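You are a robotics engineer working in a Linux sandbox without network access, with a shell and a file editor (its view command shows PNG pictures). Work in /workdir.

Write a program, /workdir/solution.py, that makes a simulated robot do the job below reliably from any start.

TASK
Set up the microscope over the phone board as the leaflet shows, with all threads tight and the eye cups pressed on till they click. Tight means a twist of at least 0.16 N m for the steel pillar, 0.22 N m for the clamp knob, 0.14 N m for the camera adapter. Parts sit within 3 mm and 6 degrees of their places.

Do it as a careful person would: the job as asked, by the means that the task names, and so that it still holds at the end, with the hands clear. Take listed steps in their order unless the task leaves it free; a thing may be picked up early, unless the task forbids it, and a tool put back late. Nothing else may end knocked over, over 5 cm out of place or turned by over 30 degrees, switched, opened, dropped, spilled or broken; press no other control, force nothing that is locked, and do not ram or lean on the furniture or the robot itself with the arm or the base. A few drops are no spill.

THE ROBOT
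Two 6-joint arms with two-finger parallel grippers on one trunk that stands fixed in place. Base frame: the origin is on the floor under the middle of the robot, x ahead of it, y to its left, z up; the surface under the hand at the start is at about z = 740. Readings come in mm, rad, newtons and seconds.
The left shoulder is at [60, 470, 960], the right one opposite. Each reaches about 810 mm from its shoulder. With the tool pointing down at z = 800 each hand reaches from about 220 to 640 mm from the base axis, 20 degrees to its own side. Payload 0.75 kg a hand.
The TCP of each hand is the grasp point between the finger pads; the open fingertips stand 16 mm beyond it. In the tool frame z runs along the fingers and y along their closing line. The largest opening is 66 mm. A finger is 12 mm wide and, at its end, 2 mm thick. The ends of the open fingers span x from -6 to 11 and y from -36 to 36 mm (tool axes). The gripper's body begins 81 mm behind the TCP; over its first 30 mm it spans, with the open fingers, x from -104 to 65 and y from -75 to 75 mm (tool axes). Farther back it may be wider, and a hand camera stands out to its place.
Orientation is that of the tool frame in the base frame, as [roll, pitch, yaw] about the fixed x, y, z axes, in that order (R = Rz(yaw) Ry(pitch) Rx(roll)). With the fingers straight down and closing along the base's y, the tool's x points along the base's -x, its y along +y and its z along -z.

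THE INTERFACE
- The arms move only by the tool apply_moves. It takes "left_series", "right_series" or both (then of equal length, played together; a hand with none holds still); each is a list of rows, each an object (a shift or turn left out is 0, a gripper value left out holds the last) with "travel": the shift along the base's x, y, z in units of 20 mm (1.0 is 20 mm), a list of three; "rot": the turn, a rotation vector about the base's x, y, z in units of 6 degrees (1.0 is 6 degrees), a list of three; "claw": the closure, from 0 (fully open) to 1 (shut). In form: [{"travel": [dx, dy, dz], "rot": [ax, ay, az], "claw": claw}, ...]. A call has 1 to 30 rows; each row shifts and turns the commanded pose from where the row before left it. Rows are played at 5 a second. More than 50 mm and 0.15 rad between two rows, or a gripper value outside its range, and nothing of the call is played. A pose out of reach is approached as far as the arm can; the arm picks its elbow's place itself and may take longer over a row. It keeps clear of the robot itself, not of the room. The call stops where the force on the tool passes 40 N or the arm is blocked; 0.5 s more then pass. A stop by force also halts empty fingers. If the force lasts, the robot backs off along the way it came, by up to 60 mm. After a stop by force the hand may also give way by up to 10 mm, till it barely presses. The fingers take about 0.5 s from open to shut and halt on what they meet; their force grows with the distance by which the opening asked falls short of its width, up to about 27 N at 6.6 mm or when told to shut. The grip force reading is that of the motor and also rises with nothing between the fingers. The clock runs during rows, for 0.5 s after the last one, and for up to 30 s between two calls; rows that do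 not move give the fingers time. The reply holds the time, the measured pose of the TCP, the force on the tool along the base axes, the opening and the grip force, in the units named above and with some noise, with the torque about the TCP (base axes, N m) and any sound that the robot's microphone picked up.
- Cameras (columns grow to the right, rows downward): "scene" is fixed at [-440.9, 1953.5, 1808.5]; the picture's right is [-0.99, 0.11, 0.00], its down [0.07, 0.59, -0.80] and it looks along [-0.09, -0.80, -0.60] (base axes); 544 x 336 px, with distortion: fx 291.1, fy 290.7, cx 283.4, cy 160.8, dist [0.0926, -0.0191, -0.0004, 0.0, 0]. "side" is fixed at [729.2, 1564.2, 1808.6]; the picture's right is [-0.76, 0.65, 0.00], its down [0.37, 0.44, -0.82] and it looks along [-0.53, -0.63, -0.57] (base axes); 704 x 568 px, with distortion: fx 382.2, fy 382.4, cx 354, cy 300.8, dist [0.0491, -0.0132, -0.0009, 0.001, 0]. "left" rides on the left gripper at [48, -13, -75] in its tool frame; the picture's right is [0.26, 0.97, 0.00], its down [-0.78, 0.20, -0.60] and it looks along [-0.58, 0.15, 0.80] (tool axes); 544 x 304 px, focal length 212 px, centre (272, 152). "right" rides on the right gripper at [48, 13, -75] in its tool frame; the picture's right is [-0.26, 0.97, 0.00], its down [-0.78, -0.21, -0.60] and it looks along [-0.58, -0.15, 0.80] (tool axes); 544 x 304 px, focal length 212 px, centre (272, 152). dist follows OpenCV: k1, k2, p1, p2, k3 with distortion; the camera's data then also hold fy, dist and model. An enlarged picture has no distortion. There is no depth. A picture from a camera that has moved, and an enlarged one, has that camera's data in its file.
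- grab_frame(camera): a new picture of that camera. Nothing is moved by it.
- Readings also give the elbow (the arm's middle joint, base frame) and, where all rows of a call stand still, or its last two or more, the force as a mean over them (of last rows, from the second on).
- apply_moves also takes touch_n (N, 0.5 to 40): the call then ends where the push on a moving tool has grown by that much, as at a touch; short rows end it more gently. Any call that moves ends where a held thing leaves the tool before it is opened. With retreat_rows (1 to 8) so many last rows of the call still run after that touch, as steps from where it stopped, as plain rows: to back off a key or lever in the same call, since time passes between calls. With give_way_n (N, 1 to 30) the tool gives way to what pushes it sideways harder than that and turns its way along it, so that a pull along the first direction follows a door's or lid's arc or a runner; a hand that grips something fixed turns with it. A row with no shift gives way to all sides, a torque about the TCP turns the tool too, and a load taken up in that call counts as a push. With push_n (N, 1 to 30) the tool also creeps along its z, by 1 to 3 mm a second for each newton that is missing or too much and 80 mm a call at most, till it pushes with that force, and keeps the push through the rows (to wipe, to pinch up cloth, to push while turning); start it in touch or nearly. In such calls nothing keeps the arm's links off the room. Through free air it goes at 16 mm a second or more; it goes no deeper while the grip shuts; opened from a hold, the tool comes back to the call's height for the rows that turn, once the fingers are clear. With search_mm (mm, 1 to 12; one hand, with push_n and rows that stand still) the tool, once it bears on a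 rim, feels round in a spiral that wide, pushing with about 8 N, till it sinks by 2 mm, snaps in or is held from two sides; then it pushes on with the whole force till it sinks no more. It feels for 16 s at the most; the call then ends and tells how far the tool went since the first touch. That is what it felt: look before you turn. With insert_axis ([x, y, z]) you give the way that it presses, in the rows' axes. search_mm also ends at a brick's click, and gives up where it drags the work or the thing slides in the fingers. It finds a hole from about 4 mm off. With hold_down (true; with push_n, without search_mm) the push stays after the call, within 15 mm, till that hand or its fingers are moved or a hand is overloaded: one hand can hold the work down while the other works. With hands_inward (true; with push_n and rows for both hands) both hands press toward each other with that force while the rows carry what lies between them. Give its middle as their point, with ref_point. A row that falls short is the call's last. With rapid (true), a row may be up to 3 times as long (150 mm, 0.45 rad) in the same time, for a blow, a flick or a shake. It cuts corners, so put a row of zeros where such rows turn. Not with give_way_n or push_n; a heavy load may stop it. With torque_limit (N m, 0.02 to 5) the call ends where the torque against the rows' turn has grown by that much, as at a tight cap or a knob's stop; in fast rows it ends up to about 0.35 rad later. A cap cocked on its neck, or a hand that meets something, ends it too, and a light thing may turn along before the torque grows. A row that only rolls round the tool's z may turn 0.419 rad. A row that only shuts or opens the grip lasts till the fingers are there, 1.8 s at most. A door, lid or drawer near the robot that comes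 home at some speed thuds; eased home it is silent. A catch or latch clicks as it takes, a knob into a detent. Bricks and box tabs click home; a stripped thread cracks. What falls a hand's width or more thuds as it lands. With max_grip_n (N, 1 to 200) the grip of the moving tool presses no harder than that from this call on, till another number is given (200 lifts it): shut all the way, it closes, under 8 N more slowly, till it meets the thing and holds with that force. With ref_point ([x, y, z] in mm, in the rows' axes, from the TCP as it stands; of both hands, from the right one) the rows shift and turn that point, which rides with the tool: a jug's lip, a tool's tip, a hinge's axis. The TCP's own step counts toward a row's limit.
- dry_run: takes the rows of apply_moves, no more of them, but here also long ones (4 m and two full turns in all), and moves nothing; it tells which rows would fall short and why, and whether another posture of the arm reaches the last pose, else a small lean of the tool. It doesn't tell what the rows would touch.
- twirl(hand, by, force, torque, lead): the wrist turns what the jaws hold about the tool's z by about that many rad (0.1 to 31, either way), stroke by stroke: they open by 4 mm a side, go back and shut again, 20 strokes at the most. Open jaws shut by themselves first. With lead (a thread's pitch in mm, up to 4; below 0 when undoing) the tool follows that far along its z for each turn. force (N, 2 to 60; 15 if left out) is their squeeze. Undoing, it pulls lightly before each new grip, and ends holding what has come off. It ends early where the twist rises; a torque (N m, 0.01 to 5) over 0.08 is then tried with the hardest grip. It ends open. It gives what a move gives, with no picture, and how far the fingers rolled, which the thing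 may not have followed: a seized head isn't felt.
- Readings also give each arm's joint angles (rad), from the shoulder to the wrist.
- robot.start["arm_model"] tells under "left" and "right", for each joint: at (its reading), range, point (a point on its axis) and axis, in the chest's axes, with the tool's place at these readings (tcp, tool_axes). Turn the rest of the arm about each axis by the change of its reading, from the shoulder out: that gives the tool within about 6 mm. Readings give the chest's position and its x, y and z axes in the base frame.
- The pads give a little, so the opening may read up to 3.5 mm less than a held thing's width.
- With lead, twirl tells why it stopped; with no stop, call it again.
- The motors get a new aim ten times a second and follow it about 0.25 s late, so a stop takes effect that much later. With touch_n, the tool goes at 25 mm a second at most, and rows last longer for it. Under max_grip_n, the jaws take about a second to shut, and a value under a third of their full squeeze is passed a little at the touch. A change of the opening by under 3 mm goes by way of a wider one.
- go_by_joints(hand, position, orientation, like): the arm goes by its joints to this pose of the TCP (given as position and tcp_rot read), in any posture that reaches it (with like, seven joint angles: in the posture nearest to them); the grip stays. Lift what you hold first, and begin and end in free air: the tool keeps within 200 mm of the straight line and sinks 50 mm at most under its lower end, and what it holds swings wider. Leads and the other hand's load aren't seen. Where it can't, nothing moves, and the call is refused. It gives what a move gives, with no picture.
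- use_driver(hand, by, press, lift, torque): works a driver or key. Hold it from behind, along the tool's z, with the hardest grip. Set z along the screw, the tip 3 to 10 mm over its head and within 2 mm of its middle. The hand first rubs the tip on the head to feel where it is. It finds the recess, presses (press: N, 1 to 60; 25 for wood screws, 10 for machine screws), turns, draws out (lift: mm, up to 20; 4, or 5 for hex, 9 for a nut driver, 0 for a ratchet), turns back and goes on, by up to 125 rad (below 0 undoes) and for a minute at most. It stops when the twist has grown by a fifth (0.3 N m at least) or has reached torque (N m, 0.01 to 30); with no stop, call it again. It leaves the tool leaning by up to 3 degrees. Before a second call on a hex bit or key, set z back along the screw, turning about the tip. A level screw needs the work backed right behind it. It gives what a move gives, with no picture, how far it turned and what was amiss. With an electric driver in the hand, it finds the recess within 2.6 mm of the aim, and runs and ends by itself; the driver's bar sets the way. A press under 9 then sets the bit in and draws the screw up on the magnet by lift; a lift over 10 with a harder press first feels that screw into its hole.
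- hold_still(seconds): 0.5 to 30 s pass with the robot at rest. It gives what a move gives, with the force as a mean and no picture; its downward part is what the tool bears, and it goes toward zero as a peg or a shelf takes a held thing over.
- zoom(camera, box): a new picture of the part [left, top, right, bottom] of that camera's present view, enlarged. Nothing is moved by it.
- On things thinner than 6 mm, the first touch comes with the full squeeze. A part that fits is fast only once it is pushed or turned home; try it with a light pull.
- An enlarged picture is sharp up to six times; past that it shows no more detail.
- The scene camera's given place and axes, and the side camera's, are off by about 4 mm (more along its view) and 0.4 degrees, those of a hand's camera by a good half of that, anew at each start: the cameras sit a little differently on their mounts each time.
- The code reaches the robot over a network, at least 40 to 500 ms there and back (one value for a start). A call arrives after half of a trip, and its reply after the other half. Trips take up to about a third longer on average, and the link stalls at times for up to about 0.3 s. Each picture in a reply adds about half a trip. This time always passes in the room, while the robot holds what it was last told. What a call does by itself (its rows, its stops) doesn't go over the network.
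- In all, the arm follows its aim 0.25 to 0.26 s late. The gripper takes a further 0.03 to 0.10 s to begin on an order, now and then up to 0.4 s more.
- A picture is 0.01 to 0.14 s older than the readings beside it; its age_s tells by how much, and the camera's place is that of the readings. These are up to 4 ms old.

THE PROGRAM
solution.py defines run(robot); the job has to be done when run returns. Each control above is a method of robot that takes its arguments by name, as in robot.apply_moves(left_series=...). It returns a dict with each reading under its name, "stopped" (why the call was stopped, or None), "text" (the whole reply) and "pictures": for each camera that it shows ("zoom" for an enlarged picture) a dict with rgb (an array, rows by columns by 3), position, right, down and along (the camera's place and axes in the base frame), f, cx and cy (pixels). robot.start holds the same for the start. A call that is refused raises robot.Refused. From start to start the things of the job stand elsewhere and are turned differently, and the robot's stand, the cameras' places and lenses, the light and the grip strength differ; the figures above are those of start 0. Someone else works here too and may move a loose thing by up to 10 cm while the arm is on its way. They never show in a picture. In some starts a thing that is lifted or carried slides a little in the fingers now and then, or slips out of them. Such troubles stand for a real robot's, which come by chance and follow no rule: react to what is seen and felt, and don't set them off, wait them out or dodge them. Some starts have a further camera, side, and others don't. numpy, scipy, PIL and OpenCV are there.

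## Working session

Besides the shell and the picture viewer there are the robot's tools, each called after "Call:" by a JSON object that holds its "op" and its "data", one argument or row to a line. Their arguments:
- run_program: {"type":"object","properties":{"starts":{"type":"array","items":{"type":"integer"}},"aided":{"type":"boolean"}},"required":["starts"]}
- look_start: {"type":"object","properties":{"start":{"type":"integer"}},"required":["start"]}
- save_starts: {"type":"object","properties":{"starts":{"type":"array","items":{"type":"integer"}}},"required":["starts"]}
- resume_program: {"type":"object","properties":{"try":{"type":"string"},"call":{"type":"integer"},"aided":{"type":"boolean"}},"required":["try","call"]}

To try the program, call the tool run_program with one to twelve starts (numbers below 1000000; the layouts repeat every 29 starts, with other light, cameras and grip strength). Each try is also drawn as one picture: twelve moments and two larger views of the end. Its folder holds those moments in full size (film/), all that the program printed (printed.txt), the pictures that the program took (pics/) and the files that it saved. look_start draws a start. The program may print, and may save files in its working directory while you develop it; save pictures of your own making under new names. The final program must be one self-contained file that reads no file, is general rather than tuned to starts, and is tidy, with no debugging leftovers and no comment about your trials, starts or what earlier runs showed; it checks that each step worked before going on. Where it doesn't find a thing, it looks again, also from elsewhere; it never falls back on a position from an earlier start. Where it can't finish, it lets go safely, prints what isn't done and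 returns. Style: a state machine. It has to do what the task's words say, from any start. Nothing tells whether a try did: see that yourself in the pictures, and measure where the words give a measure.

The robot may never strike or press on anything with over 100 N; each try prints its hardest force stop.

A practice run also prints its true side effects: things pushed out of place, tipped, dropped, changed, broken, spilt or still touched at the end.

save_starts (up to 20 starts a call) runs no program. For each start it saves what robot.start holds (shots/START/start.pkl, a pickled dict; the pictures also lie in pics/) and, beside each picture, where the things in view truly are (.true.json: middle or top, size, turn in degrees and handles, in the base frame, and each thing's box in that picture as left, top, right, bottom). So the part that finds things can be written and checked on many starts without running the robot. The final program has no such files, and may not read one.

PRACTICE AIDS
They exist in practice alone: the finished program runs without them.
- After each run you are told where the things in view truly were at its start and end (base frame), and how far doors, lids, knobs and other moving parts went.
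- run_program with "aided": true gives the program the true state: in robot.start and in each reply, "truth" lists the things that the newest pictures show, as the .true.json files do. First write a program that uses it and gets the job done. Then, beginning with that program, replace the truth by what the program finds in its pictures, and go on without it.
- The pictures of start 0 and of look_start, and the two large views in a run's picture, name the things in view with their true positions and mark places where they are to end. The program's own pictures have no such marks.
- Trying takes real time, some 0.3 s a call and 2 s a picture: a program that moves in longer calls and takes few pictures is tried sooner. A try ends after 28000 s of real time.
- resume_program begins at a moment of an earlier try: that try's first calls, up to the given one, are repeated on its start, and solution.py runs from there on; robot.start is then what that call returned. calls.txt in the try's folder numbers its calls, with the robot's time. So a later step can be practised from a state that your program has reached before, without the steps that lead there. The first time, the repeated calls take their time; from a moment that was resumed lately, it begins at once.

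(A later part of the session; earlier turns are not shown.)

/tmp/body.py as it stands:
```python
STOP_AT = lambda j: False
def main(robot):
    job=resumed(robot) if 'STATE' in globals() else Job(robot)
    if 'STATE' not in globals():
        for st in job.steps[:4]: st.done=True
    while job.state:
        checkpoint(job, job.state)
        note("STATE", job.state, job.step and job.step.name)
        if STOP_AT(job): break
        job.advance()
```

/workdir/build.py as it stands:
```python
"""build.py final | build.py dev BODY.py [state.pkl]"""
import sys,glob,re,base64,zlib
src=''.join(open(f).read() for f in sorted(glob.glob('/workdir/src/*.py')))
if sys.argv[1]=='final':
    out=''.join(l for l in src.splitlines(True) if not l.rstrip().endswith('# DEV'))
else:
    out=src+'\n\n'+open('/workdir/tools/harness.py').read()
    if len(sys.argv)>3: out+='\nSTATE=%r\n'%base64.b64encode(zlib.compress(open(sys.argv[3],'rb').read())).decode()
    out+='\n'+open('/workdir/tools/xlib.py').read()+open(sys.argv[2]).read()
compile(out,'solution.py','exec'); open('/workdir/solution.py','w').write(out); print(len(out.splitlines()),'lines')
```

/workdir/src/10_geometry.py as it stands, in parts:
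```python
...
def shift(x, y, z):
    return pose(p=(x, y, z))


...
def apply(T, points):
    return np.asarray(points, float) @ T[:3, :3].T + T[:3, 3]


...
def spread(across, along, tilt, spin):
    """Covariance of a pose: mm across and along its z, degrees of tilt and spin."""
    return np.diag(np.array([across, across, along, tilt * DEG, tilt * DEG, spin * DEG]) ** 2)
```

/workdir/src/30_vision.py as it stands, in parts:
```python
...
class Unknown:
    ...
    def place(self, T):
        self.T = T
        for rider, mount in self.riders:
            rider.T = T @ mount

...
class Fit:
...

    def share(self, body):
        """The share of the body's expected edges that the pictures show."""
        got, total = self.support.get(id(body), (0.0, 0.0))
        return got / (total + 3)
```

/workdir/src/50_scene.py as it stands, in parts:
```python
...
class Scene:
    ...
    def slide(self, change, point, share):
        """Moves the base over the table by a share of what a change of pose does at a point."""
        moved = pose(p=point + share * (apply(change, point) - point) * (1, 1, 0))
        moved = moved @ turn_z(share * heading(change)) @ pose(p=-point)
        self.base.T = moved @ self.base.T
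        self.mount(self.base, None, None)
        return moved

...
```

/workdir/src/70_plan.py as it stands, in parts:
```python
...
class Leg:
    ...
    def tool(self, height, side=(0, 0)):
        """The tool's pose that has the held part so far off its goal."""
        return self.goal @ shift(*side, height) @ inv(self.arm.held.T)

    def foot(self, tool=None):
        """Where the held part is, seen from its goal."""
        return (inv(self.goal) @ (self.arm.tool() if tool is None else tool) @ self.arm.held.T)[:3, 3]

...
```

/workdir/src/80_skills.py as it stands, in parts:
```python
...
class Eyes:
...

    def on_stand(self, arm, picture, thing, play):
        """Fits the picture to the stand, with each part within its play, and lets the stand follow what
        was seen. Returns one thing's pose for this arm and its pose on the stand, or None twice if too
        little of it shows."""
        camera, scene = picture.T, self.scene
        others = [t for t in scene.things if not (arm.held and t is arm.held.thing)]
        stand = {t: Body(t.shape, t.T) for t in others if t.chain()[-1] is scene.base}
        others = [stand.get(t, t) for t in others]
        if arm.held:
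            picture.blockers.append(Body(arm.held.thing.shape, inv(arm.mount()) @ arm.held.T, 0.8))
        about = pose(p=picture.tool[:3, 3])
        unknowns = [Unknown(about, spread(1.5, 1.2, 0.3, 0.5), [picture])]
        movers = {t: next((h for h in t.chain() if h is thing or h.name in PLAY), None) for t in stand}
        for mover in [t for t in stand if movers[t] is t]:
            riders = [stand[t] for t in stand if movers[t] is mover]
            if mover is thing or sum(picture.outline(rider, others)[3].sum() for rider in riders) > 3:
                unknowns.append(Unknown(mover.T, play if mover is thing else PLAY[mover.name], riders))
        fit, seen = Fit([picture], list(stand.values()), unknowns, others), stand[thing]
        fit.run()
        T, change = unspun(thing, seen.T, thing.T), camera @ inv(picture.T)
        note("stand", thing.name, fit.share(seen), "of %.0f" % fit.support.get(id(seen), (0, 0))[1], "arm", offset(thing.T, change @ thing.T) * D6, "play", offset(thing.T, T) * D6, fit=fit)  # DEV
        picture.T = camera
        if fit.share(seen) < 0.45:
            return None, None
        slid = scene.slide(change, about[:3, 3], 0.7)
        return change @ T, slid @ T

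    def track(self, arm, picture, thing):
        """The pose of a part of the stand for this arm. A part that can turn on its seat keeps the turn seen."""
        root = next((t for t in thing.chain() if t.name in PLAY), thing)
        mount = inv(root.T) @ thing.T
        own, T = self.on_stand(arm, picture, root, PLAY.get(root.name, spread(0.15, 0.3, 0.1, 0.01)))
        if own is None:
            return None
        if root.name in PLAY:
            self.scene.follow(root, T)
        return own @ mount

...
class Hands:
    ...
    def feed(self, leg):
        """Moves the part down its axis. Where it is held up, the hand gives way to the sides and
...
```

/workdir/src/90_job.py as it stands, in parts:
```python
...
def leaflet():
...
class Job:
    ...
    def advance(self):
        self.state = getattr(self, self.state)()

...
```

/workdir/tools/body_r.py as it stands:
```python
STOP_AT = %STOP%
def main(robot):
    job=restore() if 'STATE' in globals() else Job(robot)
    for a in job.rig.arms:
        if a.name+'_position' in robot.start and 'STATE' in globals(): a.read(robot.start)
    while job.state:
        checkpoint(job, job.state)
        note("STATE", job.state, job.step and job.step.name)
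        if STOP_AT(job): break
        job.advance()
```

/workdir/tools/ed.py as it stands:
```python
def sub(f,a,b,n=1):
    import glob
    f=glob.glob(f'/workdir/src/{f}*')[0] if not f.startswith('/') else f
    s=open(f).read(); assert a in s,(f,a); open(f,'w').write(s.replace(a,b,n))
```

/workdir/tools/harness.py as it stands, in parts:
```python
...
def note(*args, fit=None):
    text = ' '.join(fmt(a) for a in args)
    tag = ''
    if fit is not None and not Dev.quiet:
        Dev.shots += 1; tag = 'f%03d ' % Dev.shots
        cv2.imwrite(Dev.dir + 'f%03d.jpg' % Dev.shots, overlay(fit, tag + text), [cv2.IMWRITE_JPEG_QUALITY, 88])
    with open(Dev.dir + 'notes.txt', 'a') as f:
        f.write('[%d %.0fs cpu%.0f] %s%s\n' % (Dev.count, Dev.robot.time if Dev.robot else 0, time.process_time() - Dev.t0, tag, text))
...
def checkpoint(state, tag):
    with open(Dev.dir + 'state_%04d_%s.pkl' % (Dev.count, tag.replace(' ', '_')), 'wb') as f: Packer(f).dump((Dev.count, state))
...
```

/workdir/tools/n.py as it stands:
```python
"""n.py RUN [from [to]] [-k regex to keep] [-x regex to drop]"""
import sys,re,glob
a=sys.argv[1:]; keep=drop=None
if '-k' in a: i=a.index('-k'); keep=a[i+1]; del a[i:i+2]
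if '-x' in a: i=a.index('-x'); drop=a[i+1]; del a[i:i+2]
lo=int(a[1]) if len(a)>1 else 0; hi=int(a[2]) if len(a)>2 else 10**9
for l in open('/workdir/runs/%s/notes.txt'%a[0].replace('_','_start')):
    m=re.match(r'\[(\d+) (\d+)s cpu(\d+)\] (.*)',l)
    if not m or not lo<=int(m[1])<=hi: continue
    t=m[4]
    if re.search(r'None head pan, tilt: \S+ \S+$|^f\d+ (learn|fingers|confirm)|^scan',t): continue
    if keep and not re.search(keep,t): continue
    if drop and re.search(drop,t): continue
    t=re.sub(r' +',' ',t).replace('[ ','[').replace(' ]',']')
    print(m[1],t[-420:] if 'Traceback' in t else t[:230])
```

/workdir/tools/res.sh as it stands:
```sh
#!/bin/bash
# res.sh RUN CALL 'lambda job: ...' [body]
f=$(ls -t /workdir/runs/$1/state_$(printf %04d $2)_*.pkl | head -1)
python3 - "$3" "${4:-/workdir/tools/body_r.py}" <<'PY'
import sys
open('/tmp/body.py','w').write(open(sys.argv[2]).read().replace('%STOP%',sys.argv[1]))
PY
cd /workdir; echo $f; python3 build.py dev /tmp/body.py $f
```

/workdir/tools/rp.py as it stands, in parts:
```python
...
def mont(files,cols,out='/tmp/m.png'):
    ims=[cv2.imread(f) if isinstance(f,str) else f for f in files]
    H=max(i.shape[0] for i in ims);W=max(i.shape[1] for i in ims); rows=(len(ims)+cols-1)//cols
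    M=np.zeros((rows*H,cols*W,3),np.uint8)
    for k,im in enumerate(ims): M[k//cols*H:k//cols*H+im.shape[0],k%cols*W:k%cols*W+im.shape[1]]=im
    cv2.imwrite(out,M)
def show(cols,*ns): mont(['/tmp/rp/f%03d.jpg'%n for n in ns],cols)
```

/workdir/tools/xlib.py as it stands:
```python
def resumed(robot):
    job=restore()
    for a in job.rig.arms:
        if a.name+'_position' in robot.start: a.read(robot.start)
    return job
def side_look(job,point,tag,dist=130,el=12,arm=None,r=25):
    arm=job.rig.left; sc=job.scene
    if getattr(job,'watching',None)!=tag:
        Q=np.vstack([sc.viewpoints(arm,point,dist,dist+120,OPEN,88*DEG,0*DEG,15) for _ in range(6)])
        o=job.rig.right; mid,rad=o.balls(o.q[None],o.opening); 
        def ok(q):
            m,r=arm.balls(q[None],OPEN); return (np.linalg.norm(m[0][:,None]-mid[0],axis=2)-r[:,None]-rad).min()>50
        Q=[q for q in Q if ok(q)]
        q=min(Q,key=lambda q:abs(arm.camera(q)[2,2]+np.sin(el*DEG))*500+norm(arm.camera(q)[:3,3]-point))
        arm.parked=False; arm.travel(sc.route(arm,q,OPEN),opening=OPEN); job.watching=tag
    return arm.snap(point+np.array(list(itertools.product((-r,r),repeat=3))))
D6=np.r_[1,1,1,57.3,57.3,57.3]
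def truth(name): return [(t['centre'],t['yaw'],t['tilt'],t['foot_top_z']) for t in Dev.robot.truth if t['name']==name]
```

View /tmp/m.png

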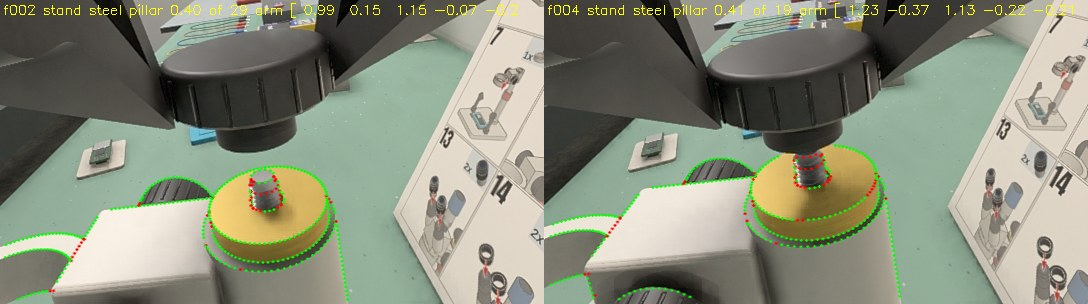

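```bash
cd /workdir && tools/py - <<'EOF'
from ed import sub
sub('30','''    def share(self, body):
        """The share of the body's expected edges that the pictures show."""
        got, total = self.support.get(id(body), (0.0, 0.0))
''','''    def share(self, *bodies):
        """The share of the bodies' expected edges that the pictures show."""
        got, total = np.sum([self.support.get(id(body), (0.0, 0.0)) for body in bodies], axis=0)
''')
sub('80','def on_stand(self, arm, picture, thing, play):','def on_stand(self, arm, picture, thing, play, certain=False):')
sub('80','''or None twice if too
        little of it shows."""''','''or None twice if too
        little shows of it or, where it is `certain` to be there, of the whole stand."""''')
sub('80','''        if fit.share(seen) < 0.45:
            return None, None''','''        if (fit.share(*stand.values()) if certain else fit.share(seen)) < 0.45:
            return None, None''')
sub('80','spread(0.15, 0.3, 0.1, 0.01)))','spread(0.15, 0.3, 0.1, 0.01)), True)')
sub('80','fit.share(seen), "of %.0f"','fit.share(seen), fit.share(*stand.values()), "of %.0f"')
EOF
cat > /tmp/b1.py <<'EOF'
def main(robot):
    job=resumed(robot); job.advance(); leg=job.leg; arm=leg.arm
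    point=apply(leg.goal,(0,0,6))
    def see(tag):
        p=side_look(job,point,'k',r=22); cv2.imwrite('s_%s.png'%tag,p.rgb[::-1,::-1,::-1]); note('see',tag,leg.foot(),truth('clamp knob'))
    for k,side in enumerate([(0,0),(1,0),(0,1),(-1,0),(0,-1)]):
        aimed=leg.goal
        arm.slide(leg.tool(11.5,side),30)
        leg.goal=aimed@shift(*side,0)
        note('try',k,leg.foot())
        leg.target.thread=0.0
        ok=job.hands.feed(leg); see(str(k))
        if leg.foot()[2]<4.5: break
        arm.slide(leg.tool(12),25); leg.goal=aimed
    checkpoint(job,'knob')
EOF
tools/res.sh 028_start9 406 'x' /tmp/b1.py
```

```text
/workdir/runs/028_start9/state_0406_hover.pkl
2491 lines
```

Call:
{"op": "resume_program", "data": {
  "try": "028_start9",
  "call": 406,
  "aided": true
}}

```text
start 9: the program ran to its end; ended at 774 s after 34 calls; force stops 0; side effects: ms knob is still touched; picture: runs/029_start9/film.png
truly, at the start (base frame, mm): stage mat middle [433.0, 326.0, 745.0], turned 103.0 degrees; phone board middle [293.0, 270.0, 754.0], turned -72.0 degrees; red collar middle [425.0, 175.0, 752.0], turned -176.0 degrees; focus arm middle [329.0, 74.0, 760.0], turned 161.0 degrees; brass washer middle [216.0, 25.0, 742.0], turned -156.0 degrees; microscope head middle [438.0, -308.0, 804.0], turned -5.0 degrees; eyepiece middle [247.0, -284.0, 765.0], turned -82.0 degrees; eyepiece middle [343.0, -411.0, 765.0], turned -22.0 degrees; blue camera middle [338.0, -263.0, 767.0], turned -22.0 degrees; spot lamp middle [709.0, -436.0, 748.0], turned 52.0 degrees; spot lamp middle [618.0, -514.0, 748.0], turned 91.0 degrees; steel pillar middle [626.0, 179.0, 826.0], turned 104.0 degrees; clamp knob middle [493.0, 181.0, 751.0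], turned -163.0 degrees; eye cup middle [282.0, -177.0, 748.0], turned 107.0 degrees; eye cup middle [358.0, -505.0, 748.0], turned -89.0 degrees; camera adapter middle [407.0, -432.0, 757.0], turned 68.0 degrees
truly, at the end (base frame, mm): stage mat middle [433.0, 326.0, 745.0], turned 103.0 degrees; phone board middle [293.0, 270.0, 754.0], turned -72.0 degrees; red collar middle [542.0, -117.0, 866.0], turned 138.0 degrees; focus arm middle [490.0, -117.0, 898.0], turned -91.0 degrees; brass washer middle [543.0, -118.0, 921.0], turned 51.0 degrees; microscope head middle [438.0, -308.0, 804.0], turned -5.0 degrees; eyepiece middle [247.0, -284.0, 765.0], turned -82.0 degrees; eyepiece middle [343.0, -411.0, 765.0], turned -22.0 degrees; blue camera middle [338.0, -263.0, 767.0], turned -22.0 degrees; spot lamp middle [709.0, -436.0, 748.0], turned 52.0 degrees; spot lamp middle [620.0, -513.0, 748.0], turned 92.0 degrees; steel pillar middle [543.0, -118.0, 845.0], turned -62.0 degrees; clamp knob middle [542.0, -117.0, 948.0], turned 3.0 degrees; eye cup middle [282.0, -177.0, 748.0], turned 107.0 degrees; eye cup middle [358.0, -505.0, 748.0], turned -89.0 degrees; camera adapter middle [407.0, -432.0, 757.0], turned 68.0 degrees
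```

```bash
cd /workdir; python3 tools/n.py 029_9; tools/py - <<'EOF'
from rp import *
mont(sorted(glob.glob('/workdir/runs/029_start9/s_*.png')),3)
EOF
```

```text
406 sights [17.38 11.53 0. 14.33 0.6 0. 13.5]
408 f001 hand clamp knob 0.75 [0.25 -0.02 -0.05 -0. -0.15 0.] open 38.00
408 f002 stand steel pillar 0.41 0.83 of 29 arm [0.94 0.43 1.08 -0.06 -0.2 -0.01] play [0.01 0.02 0.09 -0.02 0.02 0.]
409 try 0 [-1.19 -1.38 11.95]
410  feed 0.00 [-1.82 -1.28 7.49] [-0.15 -0.14 -0.7] [1.2 0.6 4.4] 38.00
411  feed 3.50 [-1.86 -0.01 7.49] [0.09 -0.14 -0.4] [-0.3 -0.3 5.3] 38.00
412  feed 7.00 [-0.75 -0.21 7.4] [-0.25 -0.11 -0.26] [4.6 -0.2 10.6] 38.00
414 see 0 [-0.24 0.26 7.3] [([543.0, -119.0, 942.0], 2.0, 1, [931.0, 953.0])]
416 try 1 [-2.63 -0.8 12.04]
417  feed 0.00 [-0.46 -0.1 6.73] [0.13 -0.66 -0.58] [7.7 2.9 6.7] 38.00
418  feed 0.00 [-0.46 0.05 6.83] [0.05 -0.54 -0.66] [-3.1 -1.5 1.6] 38.00
419  feed 3.50 [-0.49 -0.05 6.73] [0.05 -0.54 -0.66] [7.5 3.5 9.1] 38.00
420  feed 7.00 [-0.19 -0.02 6.73] [0.03 -0.38 -0.66] [5.4 2.4 10.7] 38.00
421 see 1 [-0.08 -0.01 6.73] [([542.0, -117.0, 941.0], 1.0, 0, [930.0, 952.0])]
423 try 2 [-0. 0.07 12.26]
424  feed 0.00 [-0.51 -0.92 7.18] [0. 0.15 -0.43] [2.9 2.6 2.4] 38.00
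425  feed 3.50 [-0.48 -1.1 7.09] [0.01 -0.02 -0.43] [-5.4 -1.9 6.2] 38.00
426  feed 7.00 [-0.21 -0.54 6.99] [0.01 -0.02 -0.43] [-3.1 -1.5 9.7] 38.00
427 see 2 [-0.09 -0.21 6.99] [([542.0, -118.0, 941.0], 2.0, 0, [930.0, 952.0])]
429 try 3 [0.52 0.68 9.07]
430  feed 0.00 [0.24 0.33 7.08] [-0.15 0.14 0.04] [-1.4 -0.1 2.] 38.00
431  feed 3.50 [0.21 0.28 6.98] [0.01 0.15 -0.14] [0.7 0.4 4.9] 38.00
432  feed 7.00 [0.12 -0. 6.89] [-0.07 -0.01 -0.11] [4. 2.1 9.8] 38.00
433 see 3 [0.05 -0. 6.89] [([542.0, -118.0, 941.0], 2.0, 0, [930.0, 952.0])]
435 try 4 [-0.24 0.17 12.85]
436  feed 0.00 [-0.32 0.95 7.16] [0.01 0.26 0.19] [-3.6 -1.1 2.3] 38.00
437  feed 3.50 [-0.25 0.64 7.08] [-0.06 -0.03 0.11] [0.6 -1. 8.1] 38.00
438  feed 7.00 [-0.2 0.28 7.08] [-0.04 -0.02 0.12] [3.5 1.5 13.2] 38.00
439 see 4 [-0.08 0.11 7.08] [([543.0, -117.0, 941.0], 3.0, 0, [930.0, 952.0])]
```

View /tmp/m.png

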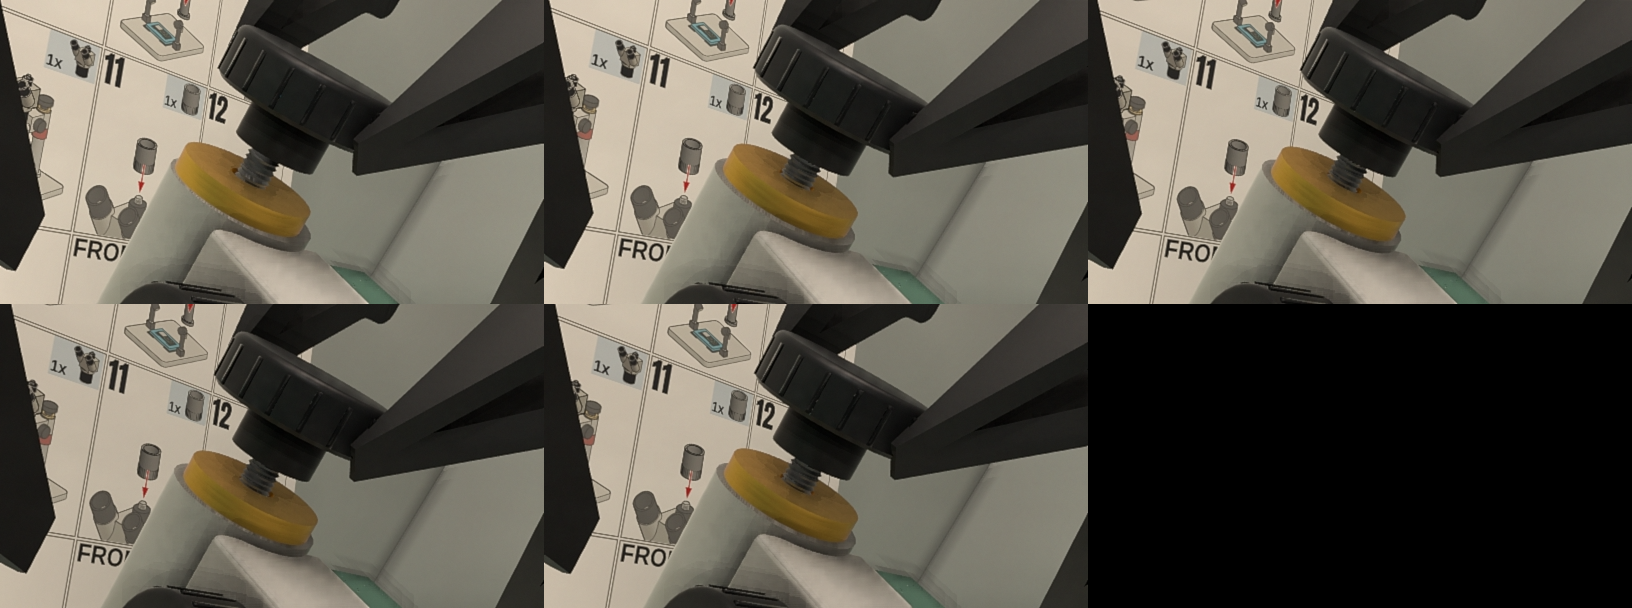

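```bash
cd /workdir && tools/py - <<'EOF'
from ed import sub
sub('90','165.3), 7.7, twist=0.22, thread=4.0)','165.3), 8.5, twist=0.22, thread=6.9)')
sub('90','8.2, twist=0.14, thread=4.0)','8.2, twist=0.14, thread=6.3)')
sub('80','min(2.5, (place.rise - bottom) / 2)','min(2.5, 0.5 + (place.rise - bottom) / 3)')
EOF
cat > /tmp/b1.py <<'EOF'
def main(robot):
    job=resumed(robot)
    for s,n in zip(job.steps,leaflet()): s.rise,s.fastening=n.rise,n.fastening
    job.leg.target.rise,job.leg.target.thread=8.5,6.9
    job.state='put'
    while job.state:
        checkpoint(job, job.state)
        note("STATE", job.state, job.step and job.step.name)
        job.advance()
EOF
ls runs/029_start9/state*; tools/res.sh 029_start9 440 'x' /tmp/b1.py
```

```text
runs/029_start9/state_0440_knob.pkl
/workdir/runs/029_start9/state_0440_knob.pkl
2485 lines
```

Call:
{"op": "resume_program", "data": {
  "try": "029_start9",
  "call": 440,
  "aided": true
}}

```text
start 9: the program ran to its end; ended at 789 s after 9 calls; force stops 0; side effects: ms knob is still touched; picture: runs/030_start9/film.png
truly, at the start (base frame, mm): stage mat middle [433.0, 326.0, 745.0], turned 103.0 degrees; phone board middle [293.0, 270.0, 754.0], turned -72.0 degrees; red collar middle [425.0, 175.0, 752.0], turned -176.0 degrees; focus arm middle [329.0, 74.0, 760.0], turned 161.0 degrees; brass washer middle [216.0, 25.0, 742.0], turned -156.0 degrees; microscope head middle [438.0, -308.0, 804.0], turned -5.0 degrees; eyepiece middle [247.0, -284.0, 765.0], turned -82.0 degrees; eyepiece middle [343.0, -411.0, 765.0], turned -22.0 degrees; blue camera middle [338.0, -263.0, 767.0], turned -22.0 degrees; spot lamp middle [709.0, -436.0, 748.0], turned 52.0 degrees; spot lamp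 middle [618.0, -514.0, 748.0], turned 91.0 degrees; steel pillar middle [626.0, 179.0, 826.0], turned 104.0 degrees; clamp knob middle [493.0, 181.0, 751.0], turned -163.0 degrees; eye cup middle [282.0, -177.0, 748.0], turned 107.0 degrees; eye cup middle [358.0, -505.0, 748.0], turned -89.0 degrees; camera adapter middle [407.0, -432.0, 757.0], turned 68.0 degrees
truly, at the end (base frame, mm): stage mat middle [433.0, 326.0, 745.0], turned 103.0 degrees; phone board middle [293.0, 270.0, 754.0], turned -72.0 degrees; red collar middle [542.0, -119.0, 867.0], turned 138.0 degrees; focus arm middle [490.0, -119.0, 899.0], turned -91.0 degrees; brass washer middle [542.0, -121.0, 922.0], turned 52.0 degrees; microscope head middle [438.0, -308.0, 804.0], turned -5.0 degrees; eyepiece middle [247.0, -284.0, 765.0], turned -82.0 degrees; eyepiece middle [343.0, -411.0, 765.0], turned -22.0 degrees; blue camera middle [338.0, -263.0, 767.0], turned -22.0 degrees; spot lamp middle [709.0, -436.0, 748.0], turned 52.0 degrees; spot lamp middle [620.0, -513.0, 748.0], turned 92.0 degrees; steel pillar middle [543.0, -119.0, 846.0], turned -62.0 degrees; clamp knob middle [543.0, -121.0, 942.0], turned -108.0 degrees; eye cup middle [282.0, -177.0, 748.0], turned 107.0 degrees; eye cup middle [358.0, -505.0, 748.0], turned -89.0 degrees; camera adapter middle [407.0, -432.0, 757.0], turned 68.0 degrees
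", line 1077, in follow
    raise Blocked(f"the {self.name} arm was stopped: {reply['stopped']}")
<run_path>.Blocked: the right arm was stopped: None
```

```bash
cd /workdir && python3 tools/n.py 030_9 -x 'STATE|close'
```

```text
441 try 0 [0. 0.] [-0.19 -0.93 12.23]
442  feed 0.00 [-0.24 -0.22 7.07] [-0.03 0.26 -0.19] [4.4 1.2 4.8] 38.00
443  feed 0.00 [-0.32 -0.04 7.07] [0.09 0.27 -0.13] [3.6 0.7 6.8] 38.00
444  feed 3.50 [-0.2 -0.2 7.] [0.06 -0.25 -0.16] [0.9 1.2 7.8] 38.00
444 sweep -140.00 5.00
445  piece 28 at -28 twist 0.14 rise 0.00 [0.31 -0.15 0.09] 38.00
446  piece 56 at -56 twist 0.08 rise 0.00 [0.94 -0.18 0.07] 38.00
447  piece 84 at -84 twist 0.52 rise 0.00 [0.34 -0.77 0.5] 38.00
448  piece 112 at -112 twist 1.55 rise 0.00 [0.98 -4.9 1.42] 38.00
449 REPLY apply_moves None right hand out of reach, approached as far as the arm can: row 2 (row 2: the arm would meet the other arm; short by 1.0 mm and 0.07 rad)
449 n() ~~~~~~~~~~~~~~~~~~~~~~~~~~~~~~~~~~^^ File "solution.py", line 2131, in run while not self.stroke(): ~~~~~~~~~~~^^ File "solution.py", line 2096, in stroke arm.follow(arm.timed(path, 150), push=-2.5 * UP) ~~~~~~~~~~^^^^^^^^^^^^^^^^^^^^^^^^^^^^^^^^^^^^^^ File "solution.py", line 1077, in follow raise Blocked(f"the {self.name} arm was stopped: {reply['stopped']}") <run_path>.Blocked: the right arm was stopped: None 
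```

```bash
cd /workdir && sed -i "s/    job.state='put'/    job.state='put'; job.scene.park(job.rig.left)/" /tmp/b1.py && tools/res.sh 029_start9 440 'x' /tmp/b1.py
```

```text
/workdir/runs/029_start9/state_0440_knob.pkl
2485 lines
```

Call:
{"op": "resume_program", "data": {
  "try": "029_start9",
  "call": 440,
  "aided": true
}}

```text
start 9: the program ran to its end; ended at 1525 s after 473 calls; force stops 0; side effects: ms camera is still touched; picture: runs/031_start9/film.png
truly, at the start (base frame, mm): stage mat middle [433.0, 326.0, 745.0], turned 103.0 degrees; phone board middle [293.0, 270.0, 754.0], turned -72.0 degrees; red collar middle [425.0, 175.0, 752.0], turned -176.0 degrees; focus arm middle [329.0, 74.0, 760.0], turned 161.0 degrees; brass washer middle [216.0, 25.0, 742.0], turned -156.0 degrees; microscope head middle [438.0, -308.0, 804.0], turned -5.0 degrees; eyepiece middle [247.0, -284.0, 765.0], turned -82.0 degrees; eyepiece middle [343.0, -411.0, 765.0], turned -22.0 degrees; blue camera middle [338.0, -263.0, 767.0], turned -22.0 degrees; spot lamp middle [709.0, -436.0, 748.0], turned 52.0 degrees; spot lamp middle [618.0, -514.0, 748.0], turned 91.0 degrees; steel pillar middle [626.0, 179.0, 826.0], turned 104.0 degrees; clamp knob middle [493.0, 181.0, 751.0], turned -163.0 degrees; eye cup middle [282.0, -177.0, 748.0], turned 107.0 degrees; eye cup middle [358.0, -505.0, 748.0], turned -89.0 degrees; camera adapter middle [407.0, -432.0, 757.0], turned 68.0 degrees
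truly, at the end (base frame, mm): stage mat middle [433.0, 326.0, 745.0], turned 103.0 degrees; phone board middle [293.0, 270.0, 754.0], turned -72.0 degrees; red collar middle [542.0, -119.0, 865.0], turned 141.0 degrees; focus arm middle [491.0, -122.0, 898.0], turned -86.0 degrees; brass washer middle [543.0, -119.0, 920.0], turned 54.0 degrees; microscope head middle [440.0, -123.0, 914.0], turned -99.0 degrees; eyepiece middle [247.0, -284.0, 765.0], turned -82.0 degrees; blue camera middle [467.0, -118.0, 1025.0], turned -115.0 degrees; spot lamp middle [709.0, -436.0, 748.0], turned 52.0 degrees; spot lamp middle [620.0, -513.0, 748.0], turned 92.0 degrees; steel pillar middle [543.0, -119.0, 845.0], turned -63.0 degrees; clamp knob middle [543.0, -119.0, 934.0], turned -52.0 degrees; eye cup middle [282.0, -177.0, 748.0], turned 107.0 degrees; camera adapter middle [464.0, -127.0, 979.0], turned 74.0 degrees; microscope base middle [468.0, -117.0, 757.0], turned -91.0 degrees; orange lead middle [328.0, 477.0, 742.0]
File "solution.py", line 1996, in insert
    raise Trouble(f"the {leg.thing.name} does not go in")
<run_path>.Trouble: the blue camera does not go in
```

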